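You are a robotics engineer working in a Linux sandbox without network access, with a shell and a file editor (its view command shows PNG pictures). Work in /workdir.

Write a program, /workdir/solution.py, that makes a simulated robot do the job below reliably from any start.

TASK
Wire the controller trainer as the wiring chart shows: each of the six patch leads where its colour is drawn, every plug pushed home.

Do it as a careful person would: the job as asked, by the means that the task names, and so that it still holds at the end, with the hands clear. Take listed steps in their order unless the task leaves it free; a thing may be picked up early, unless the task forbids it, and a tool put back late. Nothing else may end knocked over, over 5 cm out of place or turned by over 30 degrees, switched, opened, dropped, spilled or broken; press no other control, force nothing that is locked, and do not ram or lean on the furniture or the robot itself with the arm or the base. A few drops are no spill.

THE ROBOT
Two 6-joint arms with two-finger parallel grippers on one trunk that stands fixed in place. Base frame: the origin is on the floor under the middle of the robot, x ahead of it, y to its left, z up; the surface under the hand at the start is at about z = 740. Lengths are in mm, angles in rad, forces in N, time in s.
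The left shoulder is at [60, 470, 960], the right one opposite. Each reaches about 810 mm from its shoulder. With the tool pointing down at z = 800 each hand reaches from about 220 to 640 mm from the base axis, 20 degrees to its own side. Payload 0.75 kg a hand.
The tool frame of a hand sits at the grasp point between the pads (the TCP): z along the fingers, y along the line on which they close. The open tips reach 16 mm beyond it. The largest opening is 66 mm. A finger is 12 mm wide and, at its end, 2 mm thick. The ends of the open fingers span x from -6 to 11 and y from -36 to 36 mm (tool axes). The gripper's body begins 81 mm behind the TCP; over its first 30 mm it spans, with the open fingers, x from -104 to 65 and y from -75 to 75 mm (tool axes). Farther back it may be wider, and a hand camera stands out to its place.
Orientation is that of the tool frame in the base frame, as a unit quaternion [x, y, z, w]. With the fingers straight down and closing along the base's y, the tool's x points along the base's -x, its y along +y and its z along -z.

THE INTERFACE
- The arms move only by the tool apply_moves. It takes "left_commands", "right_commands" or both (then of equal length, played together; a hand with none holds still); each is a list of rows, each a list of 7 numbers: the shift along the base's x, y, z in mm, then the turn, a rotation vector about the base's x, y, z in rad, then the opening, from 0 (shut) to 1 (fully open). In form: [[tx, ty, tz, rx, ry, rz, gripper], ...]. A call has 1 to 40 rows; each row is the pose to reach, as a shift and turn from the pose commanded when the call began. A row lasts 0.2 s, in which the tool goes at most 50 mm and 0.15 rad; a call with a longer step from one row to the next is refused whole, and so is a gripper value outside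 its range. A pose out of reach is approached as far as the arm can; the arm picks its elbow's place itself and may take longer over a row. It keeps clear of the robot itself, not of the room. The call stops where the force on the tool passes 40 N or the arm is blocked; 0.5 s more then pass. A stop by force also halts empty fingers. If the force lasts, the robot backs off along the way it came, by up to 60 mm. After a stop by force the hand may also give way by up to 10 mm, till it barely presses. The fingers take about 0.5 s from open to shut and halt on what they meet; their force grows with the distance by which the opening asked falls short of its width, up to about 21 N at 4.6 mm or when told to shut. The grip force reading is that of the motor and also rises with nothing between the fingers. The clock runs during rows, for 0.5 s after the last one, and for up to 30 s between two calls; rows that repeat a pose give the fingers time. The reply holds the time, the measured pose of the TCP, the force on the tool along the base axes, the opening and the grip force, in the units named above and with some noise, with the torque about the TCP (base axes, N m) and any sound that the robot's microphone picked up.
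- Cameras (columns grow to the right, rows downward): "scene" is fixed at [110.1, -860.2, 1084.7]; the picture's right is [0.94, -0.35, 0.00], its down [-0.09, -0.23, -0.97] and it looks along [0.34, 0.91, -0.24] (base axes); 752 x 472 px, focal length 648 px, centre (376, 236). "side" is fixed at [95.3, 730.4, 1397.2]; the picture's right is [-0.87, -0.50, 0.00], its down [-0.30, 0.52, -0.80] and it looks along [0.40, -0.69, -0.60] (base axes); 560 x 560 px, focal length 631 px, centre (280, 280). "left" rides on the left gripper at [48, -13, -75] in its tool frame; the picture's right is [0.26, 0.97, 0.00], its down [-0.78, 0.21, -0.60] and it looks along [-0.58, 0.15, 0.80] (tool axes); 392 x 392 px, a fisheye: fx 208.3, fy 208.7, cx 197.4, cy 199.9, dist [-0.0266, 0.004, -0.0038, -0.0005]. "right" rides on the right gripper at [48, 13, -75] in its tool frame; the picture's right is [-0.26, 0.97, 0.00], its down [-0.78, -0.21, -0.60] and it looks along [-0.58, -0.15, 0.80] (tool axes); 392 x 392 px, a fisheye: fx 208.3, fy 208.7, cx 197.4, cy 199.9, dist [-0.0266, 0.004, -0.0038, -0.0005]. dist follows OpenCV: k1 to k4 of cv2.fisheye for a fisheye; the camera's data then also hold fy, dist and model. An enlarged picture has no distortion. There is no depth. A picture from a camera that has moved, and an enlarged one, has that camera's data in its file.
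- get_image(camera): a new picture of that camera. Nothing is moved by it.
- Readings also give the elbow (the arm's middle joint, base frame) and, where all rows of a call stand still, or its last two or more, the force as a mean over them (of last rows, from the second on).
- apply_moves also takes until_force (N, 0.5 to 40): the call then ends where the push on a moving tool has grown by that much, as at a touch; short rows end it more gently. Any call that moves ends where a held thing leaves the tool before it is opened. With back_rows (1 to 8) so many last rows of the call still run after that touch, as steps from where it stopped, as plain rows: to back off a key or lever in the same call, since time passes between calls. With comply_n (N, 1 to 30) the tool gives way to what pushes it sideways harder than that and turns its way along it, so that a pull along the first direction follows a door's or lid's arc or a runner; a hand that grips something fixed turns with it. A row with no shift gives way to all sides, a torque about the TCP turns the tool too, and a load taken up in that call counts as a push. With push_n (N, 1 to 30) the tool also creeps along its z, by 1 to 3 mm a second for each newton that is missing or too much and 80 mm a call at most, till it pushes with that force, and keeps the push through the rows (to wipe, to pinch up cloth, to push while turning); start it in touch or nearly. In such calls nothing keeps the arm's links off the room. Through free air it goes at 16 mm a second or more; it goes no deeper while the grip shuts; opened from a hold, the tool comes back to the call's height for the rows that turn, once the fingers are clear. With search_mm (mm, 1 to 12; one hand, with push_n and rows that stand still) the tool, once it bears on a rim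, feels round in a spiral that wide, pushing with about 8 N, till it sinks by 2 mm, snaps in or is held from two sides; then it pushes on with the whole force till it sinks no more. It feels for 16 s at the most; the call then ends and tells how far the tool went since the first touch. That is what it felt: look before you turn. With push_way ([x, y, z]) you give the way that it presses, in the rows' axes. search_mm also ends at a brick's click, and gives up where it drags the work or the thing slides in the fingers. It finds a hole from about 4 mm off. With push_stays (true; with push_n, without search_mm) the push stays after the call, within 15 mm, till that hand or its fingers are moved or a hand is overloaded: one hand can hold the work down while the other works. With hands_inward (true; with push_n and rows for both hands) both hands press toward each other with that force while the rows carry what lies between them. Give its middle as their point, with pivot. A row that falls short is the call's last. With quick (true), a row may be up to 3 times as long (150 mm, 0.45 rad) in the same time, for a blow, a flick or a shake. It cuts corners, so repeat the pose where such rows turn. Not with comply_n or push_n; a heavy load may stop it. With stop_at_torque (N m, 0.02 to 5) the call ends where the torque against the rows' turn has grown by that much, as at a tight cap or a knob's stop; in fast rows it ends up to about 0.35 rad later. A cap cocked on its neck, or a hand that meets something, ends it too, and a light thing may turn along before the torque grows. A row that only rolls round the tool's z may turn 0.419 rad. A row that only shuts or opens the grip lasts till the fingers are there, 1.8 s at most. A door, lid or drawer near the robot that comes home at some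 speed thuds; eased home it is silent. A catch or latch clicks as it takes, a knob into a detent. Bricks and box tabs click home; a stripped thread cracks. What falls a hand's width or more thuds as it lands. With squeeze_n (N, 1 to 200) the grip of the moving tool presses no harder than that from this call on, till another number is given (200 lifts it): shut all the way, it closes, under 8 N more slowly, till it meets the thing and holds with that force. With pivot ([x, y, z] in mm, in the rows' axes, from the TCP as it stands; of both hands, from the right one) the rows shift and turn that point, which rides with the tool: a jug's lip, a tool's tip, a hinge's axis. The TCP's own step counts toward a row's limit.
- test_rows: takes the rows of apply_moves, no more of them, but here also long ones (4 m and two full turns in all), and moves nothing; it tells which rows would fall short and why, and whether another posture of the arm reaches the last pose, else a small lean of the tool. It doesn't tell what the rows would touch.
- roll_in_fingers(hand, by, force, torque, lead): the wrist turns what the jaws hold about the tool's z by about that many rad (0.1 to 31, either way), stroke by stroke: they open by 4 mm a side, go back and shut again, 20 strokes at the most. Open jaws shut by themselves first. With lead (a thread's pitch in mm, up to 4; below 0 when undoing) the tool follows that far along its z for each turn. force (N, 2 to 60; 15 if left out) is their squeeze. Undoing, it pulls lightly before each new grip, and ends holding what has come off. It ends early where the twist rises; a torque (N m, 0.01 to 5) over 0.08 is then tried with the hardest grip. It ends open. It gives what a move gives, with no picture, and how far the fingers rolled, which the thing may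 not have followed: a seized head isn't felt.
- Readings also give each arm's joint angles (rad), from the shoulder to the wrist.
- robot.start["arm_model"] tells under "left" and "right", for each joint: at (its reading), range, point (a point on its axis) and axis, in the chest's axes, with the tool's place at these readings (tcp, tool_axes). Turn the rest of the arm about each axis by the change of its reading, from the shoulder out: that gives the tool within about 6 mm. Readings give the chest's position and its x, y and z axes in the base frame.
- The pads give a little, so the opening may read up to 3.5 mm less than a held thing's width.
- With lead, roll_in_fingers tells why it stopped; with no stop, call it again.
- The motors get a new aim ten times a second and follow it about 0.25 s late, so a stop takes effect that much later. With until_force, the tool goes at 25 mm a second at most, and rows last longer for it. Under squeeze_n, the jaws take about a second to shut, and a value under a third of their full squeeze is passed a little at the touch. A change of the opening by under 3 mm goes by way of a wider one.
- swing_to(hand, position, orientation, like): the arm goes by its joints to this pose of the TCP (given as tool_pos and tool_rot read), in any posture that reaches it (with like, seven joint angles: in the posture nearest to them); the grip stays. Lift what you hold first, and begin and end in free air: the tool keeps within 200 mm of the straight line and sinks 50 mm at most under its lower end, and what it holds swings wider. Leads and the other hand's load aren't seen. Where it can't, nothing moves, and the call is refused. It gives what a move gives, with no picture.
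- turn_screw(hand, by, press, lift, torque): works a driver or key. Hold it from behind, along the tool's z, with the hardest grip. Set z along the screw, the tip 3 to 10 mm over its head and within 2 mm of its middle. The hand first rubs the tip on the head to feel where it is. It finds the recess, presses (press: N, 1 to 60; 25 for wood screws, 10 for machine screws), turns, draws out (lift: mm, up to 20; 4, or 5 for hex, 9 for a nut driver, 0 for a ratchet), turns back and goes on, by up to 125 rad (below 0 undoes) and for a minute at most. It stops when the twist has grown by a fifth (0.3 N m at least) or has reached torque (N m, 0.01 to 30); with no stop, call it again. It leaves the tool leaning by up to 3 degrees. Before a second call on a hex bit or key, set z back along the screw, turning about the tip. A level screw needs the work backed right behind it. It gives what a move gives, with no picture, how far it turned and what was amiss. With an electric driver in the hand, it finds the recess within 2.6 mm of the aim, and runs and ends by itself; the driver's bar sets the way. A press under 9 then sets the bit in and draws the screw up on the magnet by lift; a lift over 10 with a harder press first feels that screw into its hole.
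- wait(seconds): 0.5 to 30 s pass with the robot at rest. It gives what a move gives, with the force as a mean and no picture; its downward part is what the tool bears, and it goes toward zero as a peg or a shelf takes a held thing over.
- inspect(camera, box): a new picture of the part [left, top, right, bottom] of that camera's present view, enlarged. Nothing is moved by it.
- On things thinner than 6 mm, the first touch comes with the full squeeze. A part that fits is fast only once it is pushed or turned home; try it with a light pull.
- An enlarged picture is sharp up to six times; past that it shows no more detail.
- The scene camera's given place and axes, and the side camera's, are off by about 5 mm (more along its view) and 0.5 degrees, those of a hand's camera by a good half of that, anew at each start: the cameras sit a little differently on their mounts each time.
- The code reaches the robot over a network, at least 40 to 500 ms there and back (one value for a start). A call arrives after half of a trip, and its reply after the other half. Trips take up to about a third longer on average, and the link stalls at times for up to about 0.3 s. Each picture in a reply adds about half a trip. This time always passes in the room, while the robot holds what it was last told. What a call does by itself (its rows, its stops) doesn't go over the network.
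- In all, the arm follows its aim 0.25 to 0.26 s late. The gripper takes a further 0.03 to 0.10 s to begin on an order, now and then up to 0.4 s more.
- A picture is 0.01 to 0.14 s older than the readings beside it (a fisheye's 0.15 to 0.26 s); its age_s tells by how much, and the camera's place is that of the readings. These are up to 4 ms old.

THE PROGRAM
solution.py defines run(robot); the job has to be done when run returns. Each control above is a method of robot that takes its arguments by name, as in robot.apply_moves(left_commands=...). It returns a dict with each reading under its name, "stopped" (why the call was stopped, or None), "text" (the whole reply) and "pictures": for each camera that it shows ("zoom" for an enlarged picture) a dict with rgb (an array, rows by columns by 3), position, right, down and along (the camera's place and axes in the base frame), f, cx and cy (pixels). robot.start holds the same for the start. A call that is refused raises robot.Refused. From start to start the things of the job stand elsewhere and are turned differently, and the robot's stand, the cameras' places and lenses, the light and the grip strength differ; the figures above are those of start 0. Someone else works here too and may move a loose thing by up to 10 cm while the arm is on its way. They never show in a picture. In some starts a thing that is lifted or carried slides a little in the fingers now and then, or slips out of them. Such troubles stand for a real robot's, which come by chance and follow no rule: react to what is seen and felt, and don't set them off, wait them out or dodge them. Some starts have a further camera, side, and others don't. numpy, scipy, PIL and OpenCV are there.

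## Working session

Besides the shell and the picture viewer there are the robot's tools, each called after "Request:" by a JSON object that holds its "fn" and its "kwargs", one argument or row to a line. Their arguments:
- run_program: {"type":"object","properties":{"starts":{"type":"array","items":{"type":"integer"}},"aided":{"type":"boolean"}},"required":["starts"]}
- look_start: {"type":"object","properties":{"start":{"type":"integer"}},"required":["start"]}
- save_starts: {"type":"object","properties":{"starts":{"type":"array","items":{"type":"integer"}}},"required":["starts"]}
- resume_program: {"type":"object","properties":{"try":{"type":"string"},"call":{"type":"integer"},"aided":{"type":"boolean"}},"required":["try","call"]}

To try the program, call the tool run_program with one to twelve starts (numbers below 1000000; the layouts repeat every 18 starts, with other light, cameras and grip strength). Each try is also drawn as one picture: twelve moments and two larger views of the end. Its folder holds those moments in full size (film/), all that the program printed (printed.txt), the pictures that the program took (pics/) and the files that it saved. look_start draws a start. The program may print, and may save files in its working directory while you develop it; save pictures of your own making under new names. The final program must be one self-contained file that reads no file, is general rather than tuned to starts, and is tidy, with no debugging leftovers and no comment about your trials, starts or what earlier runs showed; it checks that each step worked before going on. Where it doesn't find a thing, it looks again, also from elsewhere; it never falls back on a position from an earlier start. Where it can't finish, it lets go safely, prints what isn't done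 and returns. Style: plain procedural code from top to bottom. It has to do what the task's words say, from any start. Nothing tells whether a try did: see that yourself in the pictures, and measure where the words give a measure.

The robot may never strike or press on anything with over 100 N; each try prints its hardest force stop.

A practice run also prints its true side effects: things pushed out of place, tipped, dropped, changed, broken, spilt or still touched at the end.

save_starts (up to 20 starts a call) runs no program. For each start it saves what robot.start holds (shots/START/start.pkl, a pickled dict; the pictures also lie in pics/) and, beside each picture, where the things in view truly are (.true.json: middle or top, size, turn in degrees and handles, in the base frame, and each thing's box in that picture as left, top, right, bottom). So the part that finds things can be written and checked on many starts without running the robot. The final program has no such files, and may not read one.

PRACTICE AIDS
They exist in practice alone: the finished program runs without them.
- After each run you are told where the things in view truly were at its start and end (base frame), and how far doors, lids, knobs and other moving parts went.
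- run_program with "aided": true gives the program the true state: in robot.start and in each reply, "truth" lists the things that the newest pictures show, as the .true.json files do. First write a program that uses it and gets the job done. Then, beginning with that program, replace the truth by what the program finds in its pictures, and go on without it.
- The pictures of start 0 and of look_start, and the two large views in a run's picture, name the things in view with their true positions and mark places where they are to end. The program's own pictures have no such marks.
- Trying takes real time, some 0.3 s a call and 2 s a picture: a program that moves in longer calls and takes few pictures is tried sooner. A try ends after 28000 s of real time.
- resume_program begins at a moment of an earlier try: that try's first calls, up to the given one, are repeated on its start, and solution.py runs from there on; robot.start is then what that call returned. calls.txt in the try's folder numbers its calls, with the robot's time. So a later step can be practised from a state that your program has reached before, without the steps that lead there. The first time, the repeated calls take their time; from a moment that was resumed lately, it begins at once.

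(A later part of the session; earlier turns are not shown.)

```bash
cd /workdir/dev; cat p5.py
```

```text
from p4 import *
#CUT


# ---------------------------------------------------------------- finding loose plugs

def body(plug):
    """The middle of a plug, which is given by its tip and the direction of its pin."""
    return plug[0] - 30 * plug[1]


def tail(plug):
    return plug[0] - 57 * plug[1]


def over_trainer(points, margin):
    middle, axes = state["panel"]
    return (np.abs((points - middle) @ axes - TRAINER_MIDDLE) < TRAINER_HALF + margin)[..., :2].all(-1)


def rest_level(points):
    """The height of a plug's axis when it lies at a place, on the table or on the trainer."""
    return table_z() + 6.05 + TRAINER_HEIGHT * over_trainer(points, -3)


def likely_plugs(view, colour, middle, radius):
    """Candidates for loose plugs of a colour about a point, on the table and on the trainer."""
    found = []
    for level in {rest_level(point) for point in [*around(middle, radius), *around(middle, radius / 2), middle]}:
        found += [(score, (tip, pin)) for score, tip, pin in spot_plugs(view, colour, middle * FLAT + level * UP, radius)
                  if score > 0.4 and rest_level(tip - 30 * pin) == level]
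    return sorted(found, key=lambda candidate: -candidate[0])


def at_rest(plug, eye):
    """Slides a plug along the line of sight till it bears on what is under it, unless it clearly hangs in the air."""
    tip, pin = plug
    points, sight = tip - PLUG[:, :1] * pin, body(plug) - eye
    gap = (points[:, 2] - PLUG[:, 1] * length(pin * FLAT) - rest_level(points) + 6.05).min()
    return (tip - sight * gap / sight[2] if gap < 0.04 * length(sight) else tip), pin


def confirm_plug(hand, colour, plug, known=False):
    """Takes a close picture of a loose plug and fits its outline; gives its exact pose, or None if it is not one."""
    view = look(hand, around(body(plug), 45))
    eye = view["place"]
    firm = 0.002 * length(body(plug) - eye), 0.1
    options = [fit_plug(view, *plug, firm=firm) if known else (0, *plug)]
    spotted = [other for _, other in likely_plugs(view, colour, body(plug), 60)
               if length(np.cross(body(other) - body(plug), unit(body(plug) - eye))) < 22]
    guesses = (1, 0, 0), (1, 0.25, 0), (1, 0.5, 0), (1, 0, 9), (1, 0, -9), (1, 0.8, 0), (1, 1.1, 0), (-1, 0, 0), (-1, 0.7, 0)
    for other, (way, lean, slide) in itertools.product(spotted[:2], guesses):
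        if max(option[0] for option in options) < 0.9:
            pin = turn(unit(np.cross(way * other[1], body(other) - eye)) * lean) @ (way * other[1])
            share, tip, pin = fit_plug(view, *at_rest((body(other) + (30 + slide) * pin, pin), eye), firm=firm)
            options.append((share - 0.1 * abs(pin[2]), tip, pin))
    share, *plug = max(options, key=lambda option: option[0])
    rested = at_rest(plug, eye)
    if share > 0.65:
        note_cables(view, body(rested), 40)
    log('confirm', colour, round(share, 2), body(rested), np.degrees(heading(plug[1])).round(), 'pitch', np.degrees(-np.arcsin(plug[1][2])).round(), 'slid', (rested[0]-plug[0])[2].round(1), view=view, plug=plug)
    return rested if share > 0.65 else None


def view_spot(spot, radius, earlier=()):
    """Looks down on a place with the nearer hand that can; gives the picture, or None.

    The hand turns the other way than for earlier pictures nearby, so that its fingers hide another part.
    """
    rights = np.reshape([view["axes"][:, 0] for view in earlier if length(view["spot"] - spot) < 100], (-1, 3))
    for hand in sorted(SIDE, key=lambda hand: length(spot - shoulder(hand)) + 0.3 * length(spot - pose(hand)[0])):
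        options = next(filter(None, (view_poses(hand, spot, distance, high=0.33) for distance in (300, 360, 420))), None)
        if options:
            make_room(hand, spot)
            alike = [np.maximum(rights @ camera_pose(hand, q, np.zeros(9))[1][:, 0], -0.3).sum() for q in options]
            if travel(hand, options[np.argmin(np.round(alike, 1))], table_z() + 180):
                view = dict(look(hand, around(spot, radius)), spot=spot)
                note_cables(view, spot, radius)
                return view
    return None


def make_room(hand, spot):
    """Parks the other hand unless it is well away from this one's work."""
    other = pose(OTHER[hand])[0]
    if SIDE[hand] * (min(spot, pose(hand)[0], key=lambda point: SIDE[hand] * point[1])[1] - other[1]) < 450:
        park(OTHER[hand])


def search_spots():
    """Places that together cover the table round the trainer."""
    middle = state["panel"][0] * FLAT + UP * (table_z() + 6)
    return [middle + [x, y, 0] for x, y in ((-60, 230), (70, 260), (70, 410), (-70, 410), (-150, 0), (-60, -230),
                                            (70, -260), (70, -410), (-70, -410), (60, 0), (-170, 180), (-170, -180))]


def find_plugs(colour, count):
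    """So many loose plugs of a colour: sought where they were last seen, then everywhere, each place from two sides."""
    found, views = [], []
    hints = [body(plug) for plug in state["loose"].get(colour, [])]
    between = [np.mean(hints, axis=0)] if len(hints) > 1 and length(hints[0] - hints[1]) < 130 else []
    elsewhere = sorted(search_spots(), key=lambda spot: min([length(spot - hint) for hint in hints], default=0))
    for spot in between + 2 * hints + 2 * elsewhere:
        ends = [*map(body, found), *(socket_place(socket) for socket, other in state["seated"].items() if other == colour)]
        if len(found) == count or not all(15 < length(spot - end) < 500 for end in ends):
            continue
        view = view_spot(spot, 170, views)
        views += [view] if view else []
        for _, plug in likely_plugs(view, colour, spot, 190)[:4] if view else []:
            if len(found) < count and all(length(body(plug) - body(other)) > 11 for other in found):
                plug = confirm_plug(view["hand"], colour, plug)
                if plug and all(length(body(plug) - body(other)) > 9 for other in found):
                    found.append(plug)
    state["loose"][colour] = found
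    return found


def survey():
    """Looks the table over and notes where each lead's plugs seem to lie."""
    seen = {colour: [] for colour in COLOURS}
    for spot in search_spots()[:9]:
        view = view_spot(spot, 190)
        for colour in COLOURS if view else []:
            seen[colour] += likely_plugs(view, colour, spot, 180)
    for colour, candidates in seen.items():
        plugs = []
        for _, plug in sorted(candidates, key=lambda candidate: -candidate[0]):
            in_field = abs(body(plug)[1]) < FIELD + 70 and body(plug)[0] > state["edge"] - 60
            if in_field and all(18 < length(body(plug) - body(other)) < 450 for other in plugs):
                plugs.append(plug)
        state["loose"][colour] = plugs[:2]


def check_trainer(offset):
    """Looks at the trainer again, in case it has shifted, and strikes off plugs whose sockets show empty."""
    for reach, swing in ((30, 0.12), (130, 0.44), (130, 0.88)):
        view = view_spot(state["panel"][0] + offset, 130 + reach)
        offset = -offset
        if not view:
            continue
        middle, axes, shares, alike = locate_panel(view, *state["panel"], reach + 10, swing)
        log('tracked', middle - state['panel'][0], np.degrees(turn_of(axes @ state['panel'][1].T)), shares.sum().round(1), round(alike, 2), view=view, panel=(middle, axes))
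        if alike > 0.38 and shares.sum() > (2 if length(middle - state["panel"][0]) < 15 else 3) and axes[2, 2] > 0.995:
            sight = middle - view["place"]
            state["panel"] = middle + sight * (state["panel"][0] - middle)[2] / sight[2], about_z(heading(axes[:, 0]))
            state["stirred"] = False
            image, mask = flatten(view, middle + 8 * UP, axes, (90, 130), 1)
            for socket, share in socket_shares(tints(image), mask, state["seated"]).items():
                if shares[socket] > 0.88 and share < 0.2:
                    log('doubt', socket, share)
                    del state["seated"][socket]
            return True
    return False


def socket_shares(image, mask, colours):
    """How much the middles of some sockets show the colours given for them, in a flattened picture of the panel."""
    image = image - np.median(image[mask > 0], axis=0) + [*COLOURS["white"][:2], 0]
    middles = [image[int(x) + 88:int(x) + 93, int(y) + 128:int(y) + 133] for x, y, _ in SOCKETS]
    return {socket: share_of(colour, middles[socket] + [0, 0, 0.3 * (colour == "white")]).mean()
            for socket, colour in colours.items()}


# ---------------------------------------------------------------- planning grasps

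class Grasp(NamedTuple):
    angle: float  # from the fingers to the pin
    flip: float  # the turn about the fingers
    roll: float = 0  # about the plug
    skew: float = 0  # by which the closing fingers swing the plug
    shift: float = 0  # by which they push it sideways


def grasp_gap(grasp):
    """Rolled fingers open less, so that the lower one does not keep the other from the plug."""
    return GRASP_GAP - 20 * abs(grasp.roll)


def swung(plug, skew, shift=0):
    """A lying plug after it has swung about the place where it is gripped, and slid sideways."""
    pin = about_z(skew) @ plug[1]
    return plug[0] + GRIP_AT * (pin - plug[1]) + shift * about_z(heading(pin))[:, 1], pin


def grasp_pose(plug, grasp):
    """The tool pose that holds a loose plug; the fingertips go down to what it lies on, unless it stands well up."""
    tip, pin = swung(plug, grasp.skew, grasp.shift)
    axes = (about_z(heading(pin)) @ about_y(-np.arcsin(pin[2])) @ turn([grasp.roll, 0, 0])
            @ about_y(np.pi / 2 + grasp.angle) @ about_z(grasp.flip))
    place = tip - GRIP_AT * pin - axes @ PAD
    return place * FLAT + UP * max(floor_height(plug, axes, grasp_gap(grasp)), place[2] - 5), axes


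def floor_height(plug, axes, gap):
    """The tool's height when the open fingertips touch what a plug lies on."""
    return rest_level(plug[0] - GRIP_AT * plug[1]) - 6.05 - (hand_points("left", gap)[:4] @ axes[2]).min()


def way_out(hand, place, axes, gap):
    """The direction in which the open hand comes to a grasp and leaves it, or None: along the fingers if there is room."""
    points, q = place + hand_points(hand, gap)[TIPS:] @ axes.T, inverse(hand, place, axes)
    needed = min(free_space(points).min(), 12) - 1
    for way in (-axes[:, 2], unit(UP - axes[:, 2]), UP):
        if (way[2] > 0.5 and all(joint_room(inverse(hand, place + back * way, axes, q)) > 0.02 for back in (30, 65))
                and free_space(np.vstack([points + back * way for back in (12, 25, 45, 65)])).min() > needed):
            return way
    return None


def pinches(plug, place, axes):
    """How many of the fingers would sweep a cable in, as they close on a plug that lies on the table."""
    frame = about_z(heading(plug[1]))
    along, across = ((state["cables"][:, :2] - (plug[0] - GRIP_AT * plug[1])[:2]) @ frame[:2, :2]).T
    own = state["cables"][:, 2] == list(COLOURS).index(state["colour"])
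    beside = across[(np.abs(along) < 10) & (np.abs(across) < 16) & (np.abs(across) > np.where(own, 12, 6))]
    tips = hand_points("left", 12)[:4] @ axes.T
    return sum((side * beside > 0).sum() > 4 and place[2] + tips[side * tips @ frame[:, 1] > 0, 2].min(initial=99) < table_z() + 5
               for side in (1, -1))


def grasp_cost(hand, plug, grasp, margin=1.0):
    """How awkward a grasp is; infinite where the arm can't do it."""
    (place, axes), gap = grasp_pose(plug, grasp), grasp_gap(grasp)
    q = inverse(hand, place, axes)
    if joint_room(q) < 0.06 * margin:
        return np.inf
    free = clearance(hand, q, gap, TIPS)
    if free > 0 and not over_trainer(plug[0] - GRIP_AT * plug[1], -3):
        free = min(free, free_space(place + hand_points(hand, gap)[:TIPS] @ axes.T).min() + 3)
    if free < 5 * margin or way_out(hand, place, axes, gap) is None:
        return np.inf
    end_on = abs(unit(place + axes @ mount(hand, 0)[0] - body(plug)) @ plug[1]) > 0.75
    return (bending(grasp) + 4 * max(0, 0.25 - joint_room(q)) + max(0, 20 - free) / 10 + end_on
            + among_arches(hand, q, gap) / 15 + 4 * pinches(plug, place, axes))


def bending(grasp):
    """The cost of a grasp's being other than square."""
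    return 3 * abs(grasp.roll) + 12 * grasp.roll ** 2 + 3 * abs(grasp.skew) + abs(grasp.shift) / 4


def best_grasp(hand, plug, angle, flip, margin=1.0):
    """The best grasp at this angle and turn of the fingers, with its cost. One that has failed here costs more."""
    best = np.inf, None
    near_wall = over_trainer(body(plug), 30)
    grasps = [Grasp(angle, flip, *rest) for rest in itertools.product(
        (0, -0.15, 0.15, -0.3, 0.3), (0, -0.17, 0.17, -0.33, 0.33), (0, -3.5, 3.5, -7, 7) if near_wall else (0,))]
    if joint_room(inverse(hand, *grasp_pose(plug, grasps[0]))) > -0.5:
        for grasp in sorted(grasps, key=bending):
            if bending(grasp) < best[0]:
                best = min(best, (grasp_cost(hand, plug, grasp, margin), grasp), key=lambda option: option[0])
    failures = sum(other == hand and failed.flip == flip and abs(failed.angle - angle) < 0.4 and length(spot - body(plug)) < 20
                   for other, failed, spot in state["failed"])
    return best[0] + 2.5 * failures, best[1]


def upright_pose(held, point, bearing):
    """The tool pose that puts a held plug's tip at a point, pin down, with the fingers pointing along a bearing."""
    axes = turn_onto(held[1], -UP)
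    axes = about_z(bearing - heading(axes[:, 2])) @ axes
    return point - axes @ held[0], axes


def best_bearing(hand, socket, held, margin=1.0, shunned=()):
    """The best direction from which a hand plugs into a socket, with its cost."""
    point, options = socket_place(socket), [(np.inf, 0)]
    taken = np.reshape([socket_place(other) for other in state["seated"]], (-1, 3))
    for bearing in np.arange(-2.4, 2.41, 0.08):
        low, high = (inverse(hand, *upright_pose(held, point + height * UP, bearing)) for height in (-PIN, 70))
        room = min(joint_room(low), joint_room(high))
        if room > 0.05 * margin:
            eye = camera_pose(hand, low, np.r_[np.zeros(6), state["offsets"][hand][6:]])[0]
            free = clearance(hand, low, RELEASE_GAP, TIPS)
            hidden = free_space(np.linspace(eye, point + 20 * UP, 12)[1:-2]).min() < 6
            if free > 4 * margin:
                cables = np.maximum(0, 1 - length((taken - eye) * FLAT) / 120).sum()
                cost = 4 * max(0, 0.35 - room) + max(0, 18 - free) / 5 + hidden + 0.2 * abs(low[3]) + 1.5 * cables
                options.append((cost + sum(max(0, 1 - 3 * abs(bearing - other)) for other in shunned), bearing))
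    return min(options)


def ready_hold(angle):
    """A plug's pose in the tool frame when it is gripped square, at an angle to the fingers."""
    pin = about_y(angle)[:, 2]
    return PAD + GRIP_AT * pin, pin


def socket_costs(socket):
    """For each hand and each angle of the grasp, how awkward it is to plug into a socket."""
    return {(hand, angle): best_bearing(hand, socket, ready_hold(angle))[0] + 4 * abs(angle - READY_ANGLE)
            for hand in SIDE for angle in READY_ANGLES}


def plan_direct(plug, costs):
    """The cost, the hand and the grasp to take a plug straight to the socket whose costs are given."""
    best = np.inf, None, None
    for (hand, angle), socket_cost in sorted(costs.items(), key=lambda item: item[1]):
        if socket_cost < best[0]:
            cost, grasp = best_grasp(hand, plug, angle, np.pi)
            best = min(best, (cost + socket_cost, hand, grasp), key=lambda option: option[0])
    return best


def plan_picks(plug):
    """All ways to pick a plug up: their costs, hands and grasps."""
    for margin in (1, 0.2):
        picks = [(*best_grasp(hand, plug, angle, flip, margin), hand) for hand in SIDE for flip in (0, np.pi)
                 for angle in np.radians([50, 65, 90, 115, 130])]
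        if min(pick[0] for pick in picks) < 8:
            break
    return [(cost, hand, grasp) for cost, grasp, hand in picks if grasp]


def picks_of(plug):
    """The ways to pick a plug up, planned once in each step."""
    key = tuple(plug[0])
    if key not in state["picks"]:
        state["picks"][key] = plan_picks(plug)
    return state["picks"][key]


def staging_places():
    """Plug poses on the table before and beside the trainer."""
    middle, axes = state["panel"]
    spots = [(x, y) for x in (-130, -150, -170) for y in range(-240, 241, 40)]
    spots += [(x, side * y) for x in range(-90, 191, 40) for y in (185, 210, 235, 260) for side in (1, -1)]
    return [(middle + axes @ [x, y, 6.05 - TRAINER_HEIGHT] + 30 * pin, pin)
            for x, y in spots for pin in (about_z(angle)[:, 0] for angle in np.arange(-5, 6) * 0.35)]


def drag_cost(place, partner):
    """How badly a plug that is laid at a place drags its loose partner, draws the cable over the trainer or crowds it."""
    apart = length((tail(place) - tail(partner)) * FLAT)
    return (max(0, apart - 260) / 30 + 3 * over_trainer(np.linspace(tail(place), tail(partner), 12), 5).any()
            + max(0, 90 - length(body(place) - body(partner))) / 15)


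def places_to_plug_from(costs, anchor, partner):
    """Staging places with the cost of plugging in from them. The tail is to stay near the lead's first socket, the anchor."""
    takers = {hand: min((cost, angle) for (other, angle), cost in costs.items() if other == hand and angle > READY_ANGLE - 0.1)
              for hand in SIDE}
    places = []
    for place in staging_places():
        outward = (tail(place) - anchor) * FLAT
        strain = length(outward) - SLACK
        if strain < 25 and not (partner and on_panel(anchor)[1] * on_panel(body(place))[1] < 0):
            sprung = swung(place, 0.25 * np.cross(place[1], unit(outward))[2])
            ready = min([9] + [cost + grasp_cost(hand, sprung, Grasp(angle, np.pi))
                               for hand, (cost, angle) in takers.items() if cost < np.inf])
            places.append((ready + (drag_cost(place, partner) if partner else 0) + max(0, strain + 25) / 15
                           + (1 - place[1] @ unit(outward)) / 3, place))
    return places


def places_to_hand_over(taker):
    """Staging places that both hands may reach, with the cost of one hand's taking a plug from them to its own side."""
    grasps = [Grasp(angle, flip) for angle in np.radians([50, 70, 90, 115]) for flip in (0, np.pi)]
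    return [(min([20] + [grasp_cost(taker, place, grasp) for grasp in grasps]) + 1 - SIDE[taker] * place[1][1], place)
            for place in staging_places() if abs(body(place)[1]) < 230 and SIDE[taker] * place[1][1] > -0.1]


def twist(hand, first, last):
    """How far the hand turns about the vertical on its way from one tool pose to another."""
    path = np.linspace(inverse(hand, *first), inverse(hand, *last), 7)
    return abs(wrap(np.diff([heading(forward(hand, q)[1][:, 1]) for q in path])).sum())


def plan_move(plug, picks, places):
    """The hand, the grasp and the place to lay a plug down, clear of the trainer, the other leads and the table's edge."""
    cables = KDTree(state["cables"][state["cables"][:, 2] != list(COLOURS).index(state["colour"]), :2])
    options = []
    for cost, place in places:
        room = free_space(np.array([place[0], place[0] - 75 * place[1]])).min()
        inland = min(place[0][0], tail(place)[0]) - state["edge"]
        if room > 15 and inland > 0:
            crowd = max(0, 36 - cables.query([place[0][:2], body(place)[:2], tail(place)[:2]], 5)[0][:, -1].min()) / 9
            tried = sum(max(0, 2 - length(place[0] - other[0]) / 30) for other in state["tried"])
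            margins = max(0, 45 - inland) / 25 + max(0, 45 - room) / 20 + max(0, abs(body(place)[1]) - FIELD) / 10
            options.append((cost + crowd + tried + margins + abs(wrap(heading(place[1]) - heading(plug[1]))) / 2, place))
    best = np.inf, None, None, None
    for cost, place in sorted(options, key=lambda option: option[0]):
        for pick_cost, hand, grasp in picks:
            if cost + pick_cost < best[0]:
                total = cost + pick_cost + grasp_cost(hand, place, Grasp(*grasp[:2]))
                if total < best[0]:
                    total += 4 * max(0, twist(hand, grasp_pose(plug, grasp), grasp_pose(place, Grasp(*grasp[:2]))) - 2)
                best = min(best, (total, hand, grasp, place), key=lambda option: option[0])
    return best[1:]


def on_panel(point):
    """A point in the panel's frame."""
    middle, axes = state["panel"]
    return (point - middle) @ axes


def lane_route(start, side, end):
    """Points by which a lead is drawn round the trainer's front toward one side, from a start to so far out."""
    middle, axes = state["panel"]
    corners = [y for y in (-190, 0, 190) if side * on_panel(start)[1] + 40 < y < end - 40]
    return [middle + axes @ [LANE, side * y, 105 - TRAINER_HEIGHT] for y in corners]


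def dragged(partner, route):
    """Where a loose plug is likely to end up when the other end of its lead takes a route."""
    for point in route:
        pull = (point - tail(partner)) * FLAT
        if length(pull) > TRAIL:
            partner = point * FLAT - (TRAIL + 57) * unit(pull) + UP * (table_z() + 6.05), -unit(pull)
    return partner
```

```bash
cd /workdir/dev; sed -n 1,300p p6.py
```

```text
from p5 import *
#CUT


# ---------------------------------------------------------------- handling plugs

def holding(hand):
    return 9.5 < width(hand) < 12.6


def in_room(hand, held):
    """A held plug's pose in the room, from its pose in the tool frame."""
    place, axes = pose(hand)
    return place + axes @ held[0], axes @ held[1]


def in_hand(hand, plug):
    """A plug's pose in the tool frame, centred between the pads."""
    place, axes = pose(hand)
    return (plug[0] - place) @ axes * [1, 0, 1], unit(plug[1] @ axes * [1, 0, 1])


def lower(hand, place, axes):
    """Comes straight down to a pose, so that the fingertips just bear on what may be under them. Stops at an obstacle."""
    for _ in range(3):
        short = glide(hand, place + 7 * UP, axes, step=6)
        state['note'].append(round(short, 1))#DBG
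        if short > 8:
            return
        if length((pose(hand)[0] - place) * FLAT) < 1.7:
            break
    for _ in range(3):
        short = glide(hand, place - 2 * UP, axes, step=4)
        state['note'].append(round(short, 1))#DBG
        if short > 8 or pose(hand)[0][2] - place[2] < 1.5 or state["reading"][hand + "_ft_force"][2] > 4:
            return


def withdraw(hand):
    """Opens the fingers a little and draws them away from a plug."""
    if not state["gap"][hand]:
        set_gap(hand, np.clip(round(width(hand)) + 12, RELEASE_GAP, 35))
    place, axes = pose(hand)
    way = way_out(hand, place, axes, state["gap"][hand])
    glide(hand, place + 40 * (UP if way is None else way) + 12 * UP, step=10)


def pick(hand, plug, grasp):
    """Picks up a loose plug; gives its pose in the tool frame, or None."""
    state["failed"].append((hand, grasp, body(plug)))
    make_room(hand, body(plug))
    place, axes = grasp_pose(plug, grasp)
    way = way_out(hand, place, axes, grasp_gap(grasp))
    set_gap(hand, grasp_gap(grasp))
    if not travel(hand, inverse(hand, place + 65 * way, axes), table_z() + 160):
        return None
    for back in (45, 26):
        short = glide(hand, place + back * way, axes, step=8)
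        plug = confirm_plug(hand, state["colour"], plug, True) or plug
        grasp = best_grasp(hand, plug, *grasp[:2], 0.2)[1]
        if short > 15 or not grasp:
            log('regrasp None', short)
            withdraw(hand)
            return None
        place, axes = grasp_pose(plug, grasp)
        way = way_out(hand, place, axes, grasp_gap(grasp))
    if grasp_gap(grasp) != state["gap"][hand]:
        set_gap(hand, grasp_gap(grasp))
    lower(hand, place, axes)
    error = pose(hand)[0] - place
    log('down', error @ about_z(heading(plug[1])), np.degrees(turn_of(axes.T @ pose(hand)[1])), state["reading"][hand + "_ft_force"], 'grasp', np.degrees(grasp[:4]).round(), grasp.shift, 'pinch', pinches(plug, place, axes))
    if length(error) < 7:
        set_gap(hand, 0)
        place, axes = pose(hand)
        above = place[2] - floor_height(plug, axes, grasp_gap(grasp))
        tip, pin = swung(plug, grasp.skew, grasp.shift)
        held = in_hand(hand, (tip + UP * (above if above < 2 and not grasp.roll else 0), pin))
        log('grip', width(hand), held[0], np.degrees(np.arctan2(held[1][0], held[1][2])).round())
        if holding(hand):
            glide(hand, place + 55 * UP)
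        if holding(hand):
            state["failed"].pop()
            return held
    log('lost', width(hand))
    state["stirred"] = True
    withdraw(hand)
    return None


def see_held(hand, held, known):
    """Measures how a plug sits in the fingers; None if it can't be made out. A known pose is kept unless it clearly changed."""
    place, axes = pose(hand)
    tip, pin = in_room(hand, held)
    for radius, slides, pitches in ((24, (0, 4, -4), (0,)), (38, (0, 6, -6, 12, -12), (0, 0.2, -0.2, 0.4, -0.4))):
        view = look(hand, around(tip - 12 * pin, radius))
        starts = [(tip + aside * axes[:, 1], pin) for aside in (2.5, -2.5)]
        starts += [(tip - GRIP_AT * pin + (GRIP_AT + slide) * way, way) for slide in slides for pitch in pitches
                   for way in [turn(pitch * axes[:, 1]) @ pin]]
        share, *kept = fit_plug(view, tip, pin, last=30, reaches=(0.7, 0.7), firm=(2, 2))
        options = [(share + 0.25 * known, *kept)] + [fit_plug(view, *start, last=30, firm=(0.4, 0.3)) for start in starts]
        share, *plug = max(options, key=lambda option: option[0] - (abs(option[2] @ axes[:, 1]) > 0.13))
        log('held', round(options[0][0] - .25 * known, 2), round(max(o[0] for o in options[1:]), 2), (plug[0] - place) @ axes, np.degrees(np.arctan2(plug[1] @ axes[:, 0], plug[1] @ axes[:, 2])).round(1), np.degrees(plug[1] @ axes[:, 1]).round(1), radius, view=view, plug=plug)
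        if share > 0.6 and abs(plug[1] @ axes[:, 1]) <= 0.13:
            return (plug[0] - place) @ axes, plug[1] @ axes
    return None


def see_tipping(hand, held):
    """A held plug's pose anew if the picture clearly shows it tipped between the pads, else as it was."""
    place, axes = pose(hand)
    tip, pin = in_room(hand, held)
    view = look(hand, around(tip - 12 * pin, 24))
    sight, options = unit(tip - PIN * pin - view["place"]), []
    for pitch in (0, -0.35, -0.28, -0.21, 0.21, 0.28, 0.35, 0.42, 0.5, 0.57):
        way = turn(pitch * axes[:, 1]) @ pin
        start = tip + PIN * (way - pin) + sight * ((GRIP_AT - PIN) * (way - pin) @ sight)
        share, *plug = fit_plug(view, start, way, last=30, reaches=(1, 0.7), firm=(0.1, 0.3))
        options.append((share - 0.15, ((plug[0] - place) @ axes, plug[1] @ axes)) if pitch else (share, held))
    log('tipping', [round(float(o[0]), 2) for o in options], view=view)
    return max(options, key=lambda option: option[0])[1]


def bring(hand, goal, height, via=()):
    """Carries a held plug through free air; tells whether it got there. A taut cable may have tugged at the other plug."""
    arrived = travel(hand, goal, height, via)
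    if length(np.multiply(state["reading"][hand + "_ft_force"], FLAT)) > 14:
        log('TAUT', state["reading"][hand + "_ft_force"])
        state["stirred"] = True
        state["loosened"] |= {socket for socket, colour in state["seated"].items() if colour == state["colour"]}
    return arrived and holding(hand)


def sink(hand):
    """Goes straight down till a held plug is just over what lies under it, or till the hand meets something."""
    place = pose(hand)[0]
    glide(hand, place * FLAT + UP * min(place[2], rest_level(place) + 25), until_force=15)


def lay_down(hand, held, plug, grasp, via):
    """Lays a held plug down at a pose; gives the pose in which it was left."""
    make_room(hand, body(plug))
    place, axes = grasp_pose(plug, Grasp(*grasp[:2]))
    if bring(hand, inverse(hand, place + 40 * UP, axes), table_z() + 110, via):
        glide(hand, place + 3 * UP, axes, step=8)
    elif holding(hand):
        sink(hand)
    laid = in_room(hand, held)
    log('laid', width(hand), body(laid))
    withdraw(hand)
    state["tried"].append(plug)
    return laid[0] * FLAT + UP * rest_level(body(laid)), unit(laid[1] * FLAT)


def sighted_place(socket):
    """Where a socket is, as the hand's camera saw the panel last."""
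    middle, axes = state["sighted"]
    return middle + axes @ SOCKETS[socket]


def see_socket(hand, socket, reach):
    """Looks at the panel round a socket; tells whether it could be made out."""
    view = look(hand, around(sighted_place(socket), reach))
    middle, axes, shares = fit_rings(view, *state["sighted"], reaches=(5, 3, 2) if reach > 60 else (3, 2, 1.5), stiff=0.05)
    log('socket', shares[socket].round(2), shares.sum().round(1), middle + axes @ SOCKETS[socket] - socket_place(socket), np.degrees(turn_of(axes @ state['panel'][1].T)), view=view, panel=(middle, axes))
    if shares[socket] < 0.3 and shares.sum() < 1.5:
        return False
    state["sighted"] = middle, axes
    return True


def approach(hand, held, socket, bearing, offset):
    """Brings a held plug down toward its socket, or beside it, looking at both; gives its pose in the fingers, or None."""
    state["sighted"], seen = state["panel"], False
    for height, reach in ((45, 90), (22, 45)):
        if held and holding(hand):
            glide(hand, *upright_pose(held, sighted_place(socket) + offset + height * UP, bearing), step=8)
            seen |= see_socket(hand, socket, reach)
            held = see_held(hand, held, True)
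    state["stirred"] |= length((sighted_place(socket) - socket_place(socket)) * FLAT) > 4
    return held if seen else None


def has_room(hand, held, point, bearing):
    """Whether the hand can hold a plug upright with its tip at a point."""
    q = inverse(hand, *upright_pose(held, point, bearing))
    return clearance(hand, q, 12) > 3 and joint_room(q) > 0.02


def side_step(hand, held, socket, bearing):
    """From which side a plug next slides to a socket that a cable gets in the way of: an offset, or zero for from above."""
    tries = state["pinched"].count(socket)
    offsets = [SWEEP * about_z(bearing + angle)[:, 0] for angle in (np.pi, 1.4, -1.4, 0)]
    offsets = [offset for offset in offsets
               if all(has_room(hand, held, socket_place(socket) + share * offset, bearing) for share in (1, -0.7))]
    return offsets[(tries - 1) % len(offsets)] if tries and offsets else np.zeros(3)


def sweep(hand, held, socket, bearing, offset):
    """Lowers a held plug beside its socket and moves it well past the hole just over the panel, to shove cables away."""
    past = next((share for share in (-1.5, -1.1) if has_room(hand, held, socket_place(socket) + share * offset, bearing)), -0.7)
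    for share, height in ((1, 7), (1, 2), (0, 1.5), (past, 1.5), (-0.3, 3)):
        glide(hand, *upright_pose(held, sighted_place(socket) + share * offset + height * UP, bearing), step=5)
        log('sweep', (in_room(hand, held)[0] - sighted_place(socket)) @ about_z(bearing), state["reading"][hand + "_ft_force"], view=look(hand, around(sighted_place(socket), 45)))


def hover(hand, held, socket, bearing):
    """Brings a held plug's tip to just over the middle of its socket; tells whether it got there."""
    error = np.zeros(3)
    for step, (height, damping) in enumerate(((4 if socket in state["pinched"] else 8, 0), (4, 0.2), *[(3.5, 0.6)] * 4)):
        glide(hand, *upright_pose(held, sighted_place(socket) + height * UP + damping * error * FLAT, bearing), step=8)
        if not step:
            see_socket(hand, socket, 45)
        error = in_room(hand, held)[0] - sighted_place(socket)
        log('aim', height, error @ about_z(bearing))
        if length(error * FLAT) < 0.8 and error[2] < 7:
            break
    return holding(hand) and length(error * FLAT) < 3


def true_tip(hand, held, socket):
    """From a plug that stands on the panel: by how much its tip is off what the picture alone suggests, in the tool frame."""
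    eye, tip = camera_pose(hand, read_joints(hand), state["offsets"][hand])[0], in_room(hand, held)[0]
    normal = state["sighted"][1][:, 2]
    beyond = (sighted_place(socket) - tip) @ normal / (unit(tip - eye) @ normal)
    log('contact', round(beyond, 1), tip + beyond * unit(tip - eye) - sighted_place(socket))
    return np.clip(beyond, -7, 7) * unit(tip - eye) @ pose(hand)[1]


def seat(hand, held, socket, bearing):
    """Sets a plug on its socket and presses it till it snaps home. After a miss it sees where the tip stands, and aims anew."""
    drift, stray = state["drift"][hand], np.zeros(3)
    for force, aside in ((7, 0), (8, 0), (10, 0), (10, 1.8), (10, -1.8)):
        aimed = held[0] + drift + stray + aside * np.cross(held[1], [0, 1, 0]), held[1]
        if not hover(hand, aimed, socket, bearing):
            break
        for least in (0, 2.2):
            above = (in_room(hand, aimed)[0] - sighted_place(socket))[2]
            if above > least:
                glide(hand, pose(hand)[0] - UP * (above + 4), step=4)
        state['note'].append(((in_room(hand, aimed)[0] - sighted_place(socket)) @ about_z(bearing)).round(1).tolist())#DBG
        press(hand, [force])
        error = in_room(hand, aimed)[0] - sighted_place(socket)
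        entered = error[2] < -2.8
        if not entered and see_socket(hand, socket, 45):
            held = see_held(hand, held, True) or held
            drift = true_tip(hand, held, socket)
            stray = np.clip(0.3 * stray + 0.6 * (error * FLAT) @ pose(hand)[1], -3, 3)
        if entered and "snap" not in state["heard"]:
            press(hand, [13, 17, 21, 25])
        log('peck', 'SNAP' if 'snap' in state['heard'] else 'jam' if entered else 'miss', (in_room(hand, aimed)[0] - sighted_place(socket)) @ about_z(bearing), width(hand), 'drift', drift, 'stray', stray)
        if "snap" in state["heard"]:
            press(hand, [15])
            state["drift"][hand] = (state["drift"][hand] + drift) / 2
            return True
        glide(hand, pose(hand)[0] + UP * (np.clip((sighted_place(socket) - in_room(hand, aimed)[0])[2], 0, PIN) + 7), step=6)
    return False


def is_home(hand, socket):
    """Whether a plug that stands between the open fingers is down on the panel; None if the picture leaves it open."""
    view = look(hand, around(sighted_place(socket) + 15 * UP, 45))
    middle, axes, rims = fit_rings(view, *state["sighted"], reaches=(3, 2, 1.5), stiff=0.05)
    share, height = standing_height(view, middle + axes @ SOCKETS[socket], axes[:, 2])
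    log('standing', socket, state['seated'][socket], height, round(share, 2), rims[socket].round(2), 'true', state['robot'].height(socket), view=view, panel=(middle, axes))
    if rims[socket] >= 0.88:
        return False
    return None if share < 0.5 or rims[socket] < 0.15 else bool(height < 1.4)


def pull_out(hand, socket):
    """Grips the seated plug that stands between the fingers and pulls it out; tells whether it has it."""
    set_gap(hand, 0)
    place = pose(hand)[0]
    state["stirred"] = True
    state["loosened"].add(socket)
    if holding(hand):
        press(hand, np.linspace(-12, -26, 10))
        log('unplugged', state['heard'], width(hand))
    if holding(hand) and pose(hand)[0][2] - place[2] > PIN - 3:
        del state["seated"][socket]
        glide(hand, place + 75 * UP, step=8)
    return holding(hand) and socket not in state["seated"]


def plug_in(hand, held, socket):
    """Carries a held plug to its socket, pushes it home and lets go; tells whether it is in.

    After a failure it tries from another direction. A plug that springs back off a cable under it is pulled out again.
    """
    bearings = []
    while holding(hand) and len(bearings) < 2:
        held = see_held(hand, held, False)
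        if held and (bearings or socket in state["pinched"]):
            held = see_tipping(hand, held)
        if not held or not 24 < (held[0] - PAD) @ held[1] < 44:
            break
        cost, bearing = best_bearing(hand, socket, held, 0.3, bearings)
        offset = side_step(hand, held, socket, bearing)
        log('bearing', hand, socket, round(cost, 1), np.degrees(bearing).round(), offset)
        make_room(hand, socket_place(socket))
```

```bash
cd /workdir/dev; sed -n 300,560p p6.py; cat build.py; cat ed.py; cat wrapper.py
```

```text
        make_room(hand, socket_place(socket))
        above = inverse(hand, *upright_pose(held, socket_place(socket) + offset + 70 * UP, bearing))
        if cost == np.inf or not bring(hand, above, table_z() + 160):
            break
        seen = approach(hand, held, socket, bearing, offset)
        if seen and offset.any():
            sweep(hand, seen, socket, bearing, offset)
        if seen and seat(hand, seen, socket, bearing):
            state["seated"][socket] = state["colour"]
            state["loosened"].discard(socket)
            set_gap(hand, RELEASE_GAP)
            home = is_home(hand, socket)
            if home is None:
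                state["loosened"].add(socket)
            if home is not False:
                return True
            state["pinched"].append(socket)
            if state["pinched"].count(socket) > 5 or not pull_out(hand, socket):
                return socket in state["seated"]
            held = seen
        else:
            state["stirred"] = True
            bearings.append(bearing)
            glide(hand, pose(hand)[0] + 55 * UP, step=8)
    return False


def reach_for(hand, socket):
    """Puts the open fingers round a seated plug; tells whether they got there."""
    held, state["sighted"] = ready_hold(READY_ANGLE), state["panel"]
    cost, bearing = best_bearing(hand, socket, held, 0.3)
    place, axes = upright_pose(held, socket_place(socket) - PIN * UP, bearing)
    way = unit(UP / 3 - axes[:, 2])
    make_room(hand, place)
    set_gap(hand, GRASP_GAP)
    if cost == np.inf or not travel(hand, inverse(hand, place + 80 * way, axes), table_z() + 160):
        return False
    for back in (55, 28, 0, 0):
        place = upright_pose(held, sighted_place(socket) - PIN * UP, bearing)[0]
        short = glide(hand, place + back * way, axes, step=6)
        if back:
            see_socket(hand, socket, 35 + back)
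    log('unplug', socket, round(short, 1))
    return short < 5


# ---------------------------------------------------------------- the job

def carry(plug, partner, hand, grasp, place, held=None, via=()):
    """Takes a plug, which may be held already, to another place on the table."""
    log('move', hand, grasp and np.degrees(grasp[:4]).round(), place and body(place), place and np.degrees(heading(place[1])).round(), np.round(via).tolist())
    if not hand:
        state["failed"].append((None, None, body(plug)))
    held = hand and (held or pick(hand, plug, grasp))
    if held:
        laid = lay_down(hand, held, place, grasp, via)
        state["loose"][state["colour"]] = [laid] + ([dragged(partner, [*via, tail(laid)])] if partner else [])


def tow(plug, picks, sockets, held=None):
    """Draws a lead far out to one side, so that its other plug follows into the open, and lays it beside the trainer.

    The stiff cable may shove the other plug on the way back, so it is laid far from the table's edge.
    """
    side, middle = SIDE[picks[0][1]], state["panel"][0]
    via = [] if held else lane_route(body(plug), side, 300)
    via.append([max(middle[0] - 50, 410), middle[1] + side * 520, table_z() + 220])
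    partner = middle * FLAT + [-100, side * 210, table_z() + 6], np.array([0, -side, 0])
    places = [(cost + max(0, FAR_OUT - tail(place)[0]) / 12, place)
              for cost, place in places_to_plug_from(socket_costs(sockets[1]), socket_place(sockets[0]), partner)
              if side * on_panel(body(place))[1] > 0 and on_panel(body(place))[0] > -60 and side * place[1][1] < 0.1]
    hand, grasp, place = plan_move(plug, picks, places)
    log('tow', hand)
    if held and not hand:
        _, hand, grasp = picks[0]
        place = min(places, key=lambda option: option[0])[1]
    carry(plug, partner, hand, grasp, place, held, via)


def fetch(plugs, sockets):
    """Brings a loose lead a step nearer to lying in the open on the side of its first socket."""
    taker = nearer_hand(sockets[0])
    options = [(cost + 5 * (hand != taker) - SIDE[taker] * body(plug)[1] / 300, hand, index)
               for index, plug in enumerate(plugs) for cost, hand, _ in picks_of(plug)]
    if not options:
        state["tried"].append(plugs[0])
        return
    _, hand, index = min(options)
    plug, partner = plugs[index], plugs[1 - index] if len(plugs) > 1 else None
    picks = [option for option in picks_of(plug) if option[1] == hand]
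    if hand == taker:
        tow(plug, picks, sockets)
    else:
        hand, grasp, place = plan_move(plug, picks, places_to_hand_over(taker))
        via = lane_route(body(plug), SIDE[taker], SIDE[taker] * on_panel(body(place))[1]) if place else ()
        carry(plug, partner, hand, grasp, place, via=via)


def nearer_hand(socket):
    return "left" if SOCKETS[socket, 1] > 0 else "right"


def start_over(sockets):
    """Pulls out the one plug of a lead that is in, to draw its other plug from where it can't be found or picked up.

    Every second time the lead's sockets are then taken in the other order.
    """
    socket, other = sockets if sockets[0] in state["seated"] else sockets[::-1]
    hand = nearer_hand(socket)
    state.update(tried=[], failed=[])
    if reach_for(hand, socket) and pull_out(hand, socket):
        plug = socket_place(socket), np.array([1.0, 0, 0])
        tow(plug, [(0, hand, Grasp(READY_ANGLE, np.pi))], [socket, other], ready_hold(READY_ANGLE))
        state["restarted"].append(state["colour"])
        if state["restarted"].count(state["colour"]) % 2 == 0:
            sockets.reverse()
    else:
        withdraw(hand)


def make_sure(socket):
    """Takes a close look at a plug that may have come loose, and plugs it in anew if it has."""
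    hand = nearer_hand(socket)
    if reach_for(hand, socket):
        if is_home(hand, socket) is not False:
            state["loosened"].discard(socket)
        elif pull_out(hand, socket):
            plug = socket_place(socket), np.array([1.0, 0, 0])
            return deliver(hand, ready_hold(READY_ANGLE), socket, plug, Grasp(READY_ANGLE, np.pi), None, socket_place(socket))
    withdraw(hand)


def deliver(hand, held, socket, plug, grasp, partner, anchor):
    """Plugs a held plug in, or else lays it down where it can be taken anew."""
    if plug_in(hand, held, socket):
        state["loose"][state["colour"]] = [partner] if partner else []
        state["tried"] = []
    elif holding(hand):
        places = places_to_plug_from(socket_costs(socket), anchor, partner)
        place = plan_move(plug, [(0, hand, grasp)], places)[2] or min(places, key=lambda option: option[0])[1]
        return carry(plug, partner, hand, grasp, place, held)
    withdraw(hand)


def stuck(plug):
    """Whether a loose plug lies where it can't be picked up."""
    failures = sum(length(spot - body(plug)) < 25 for _, _, spot in state["failed"])
    return failures > 2 or min([np.inf] + [option[0] for option in picks_of(plug)]) > 14


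def advance(colour, sockets):
    """Takes one step with a lead: plugs one end in, or lays it where it is easier to take."""
    empty = [socket for socket in sockets if socket not in state["seated"]]
    plugs = find_plugs(colour, len(empty))
    state["picks"] = {}
    trouble = len(plugs) < len(empty) or any(map(stuck, plugs))
    if trouble: log('trouble', len(plugs), [stuck(p) for p in plugs])#DBG
    if len(empty) == 1 and (trouble or len(state["tried"]) > 5):
        return start_over(sockets)
    if not plugs:
        state["stirred"] = True
        return
    astray = any(on_panel(body(plug))[1] * np.sign(SOCKETS[sockets[0], 1]) < -20 for plug in plugs)
    if len(empty) == 2 and (trouble or astray) and len(state["tried"]) < 6:
        return fetch(plugs, sockets)
    socket, costs = empty[0], socket_costs(empty[0])
    anchor = socket_place(min(sockets, key=lambda socket: socket in empty))
    options = []
    for plug, partner in zip(plugs, plugs[::-1] if len(plugs) > 1 else [None]):
        strain = length((tail(partner) - anchor) * FLAT) - SLACK if partner else 0
        cramp = max(0, 40 - free_space(body(partner)[None])[0]) / 12 if partner else 0
        cost, hand, grasp = plan_direct(plug, costs)
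        rank = min(cost, 20) + cramp + (10 + strain / 50 if strain > 0 else strain / 100)
        options.append((rank, cost, strain, hand, grasp, plug, partner))
    _, cost, strain, hand, grasp, plug, partner = min(options, key=lambda option: option[0])
    log('plan', colour, socket, {h: round(float(costs[h, READY_ANGLE]), 1) for h in SIDE}, round(cost, 1), round(strain), hand, grasp and np.degrees(grasp[:4]).round())
    if strain > 0 and len(state["tried"]) < 5:
        move = plan_move(partner, picks_of(partner), places_to_plug_from(socket_costs(empty[1]), anchor, plug))
        if move[0]:
            return carry(partner, plug, *move)
    if cost > min(costs.values()) + 3 + len(state["tried"]):
        move = plan_move(plug, picks_of(plug), places_to_plug_from(costs, anchor, partner))
        if move[0] or not hand:
            return carry(plug, partner, *move)
    held = hand and pick(hand, plug, grasp)
    if held:
        deliver(hand, held, socket, plug, grasp, partner, anchor)


def unsure(sockets):
    """Those of some sockets whose plugs are in but may have come loose."""
    return [socket for socket in sockets if socket in state["seated"] and socket in state["loosened"]]


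def is_done(sockets):
    return all(socket in state["seated"] for socket in sockets) and not unsure(sockets)


def wire(colour, sockets):
    """Works at one lead till both its plugs are in."""
    state.update(colour=colour, tried=[], failed=[])
    for k in range(14):
        if state["stirred"]:
            check_trainer(np.array([0, 20 * np.sign(SOCKETS[sockets[0], 1]), 0]))
        if is_done(sockets) or state["reading"]["time_s"] > TIME_LIMIT:
            break
        if all(socket in state["seated"] for socket in sockets):
            make_sure(unsure(sockets)[0])
        else:
            advance(colour, sockets)
        state['robot'].shot(f'{colour}{k}'); state['robot'].wait(seconds=0.5); state['robot'].snap(f'{colour} {k} {len(state["seated"])}')#DBG
    state["stirred"] = True


def wire_trainer():
    """Does the whole job; tells what is left undone."""
    for hand in SIDE:
        feel_friction(hand)
    if not (find_trainer() or find_trainer()):
        return ["the trainer was not found"]
    log('trainer', state['panel'][0])
    wiring = read_chart(min(SIDE, key=lambda hand: length(pose(hand)[0] - state["panel"][0])))
    if not wiring:
        return ["the wiring chart could not be read"]
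    state['note'].clear()
    survey()
    state['wiring'] = wiring; state['robot'].wait(seconds=0.5); state['robot'].snap('surveyed')#DBG
    for _ in range(3):
        for colour in sorted(wiring, key=lambda colour: (abs(SOCKETS[wiring[colour][0], 1]), wiring[colour][0])):
            if not is_done(wiring[colour]):
                wire(colour, wiring[colour])
        seen = [check_trainer(np.array([0, 70 * side, 0])) for side in (1, -1)]
        if is_done(range(len(SOCKETS))) or state["reading"]["time_s"] > TIME_LIMIT:
            break
    return ([f"no {colour} plug is surely home in socket {socket + 1}" for colour in wiring for socket in wiring[colour]
             if not is_done([socket]) or state["pinched"].count(socket) > 5]
            + ["the finished wiring could not be checked by eye"] * (not any(seen)))


def let_go(hand):
    """Puts down what a hand may still hold, and parks it."""
    if not state["gap"][hand]:
        sink(hand)
        withdraw(hand)
    park(hand)


def run(robot):
    begin(robot)
    state['logger'] = robot.logger#DBG
    try:
        undone = wire_trainer()
    except robot.Refused as refusal:
        undone = [f"{len(SOCKETS) - len(state['seated'])} plugs, as the robot refused a move: {refusal}"]
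    for hand in SIDE:
        let_go(hand)
    print("Not done: " + "; ".join(undone) if undone else "All six leads are plugged in as the chart shows.")
import re,ast,sys
text=open('/workdir/dev/p1.py').read()
for k in range(2,7): text+=open(f'/workdir/dev/p{k}.py').read().split('#CUT\n',1)[1]
text=re.sub(r'#DEBUG\n.*?#END\n','',text,flags=re.S)
lines=[l for l in text.split('\n') if not l.rstrip().endswith('#DBG') and not l.strip().startswith(('log(',"state['note']"))]
text='\n'.join(lines)
for a,b in ((' views=[], note=[],',''),('.get("pictures", {})','["pictures"]'),('for k in range(14)','for _ in range(14)')):
    assert text.count(a)==1,a; text=text.replace(a,b)
text=re.sub(r'^TIME_LIMIT = \d+','TIME_LIMIT = '+(sys.argv[1] if len(sys.argv)>1 else '4000'),text,flags=re.M)
tree=ast.parse(text)
for f in ast.walk(tree):
    if isinstance(f,ast.FunctionDef):
        st={n.id for n in ast.walk(f) if isinstance(n,ast.Name) and isinstance(n.ctx,ast.Store)}|{a.arg for a in f.args.args}
        ld={n.id for n in ast.walk(f) if isinstance(n,ast.Name) and isinstance(n.ctx,ast.Load)}
        if st-ld-{'_'}: print('unused in',f.name,st-ld-{'_'})
for k,l in enumerate(text.split('\n')):
    if "'" in re.sub(r'#.*|""".*|".*?"','',l) and not l.strip().endswith('.') : print('quote',k+1,l[:100])
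    if len(l)>130: print('long',k+1,len(l),l.strip()[:70])
open('/workdir/dev/final.py','w').write(text); print(len(text.split('\n')),'lines')
class F:
    def __init__(s,f): s.f=f; s.s=open(f).read()
    def rep(s,a,b,n=1):
        assert s.s.count(a)==n,(s.s.count(a),a); s.s=s.s.replace(a,b)
    def between(s,a,b,new):
        i=s.s.index(a); j=s.s.index(b,i+1) if b else len(s.s); s.s=s.s[:i]+new+s.s[j:]
    def save(s): open(s.f,'w').write(s.s)
import sys, pickle, os, time, glob, traceback; sys.path.insert(0,'/workdir/dev')
import p6
from rec import Rec, restore
def run(robot):
    robot=Rec(robot)
    try: p6.run(robot); robot.shot('end')
    except Exception: p6.log(traceback.format_exc()); print(traceback.format_exc()[-300:])
    finally: print(len(p6.state['seated']),round(robot.t),round(time.process_time())); robot.save()
```

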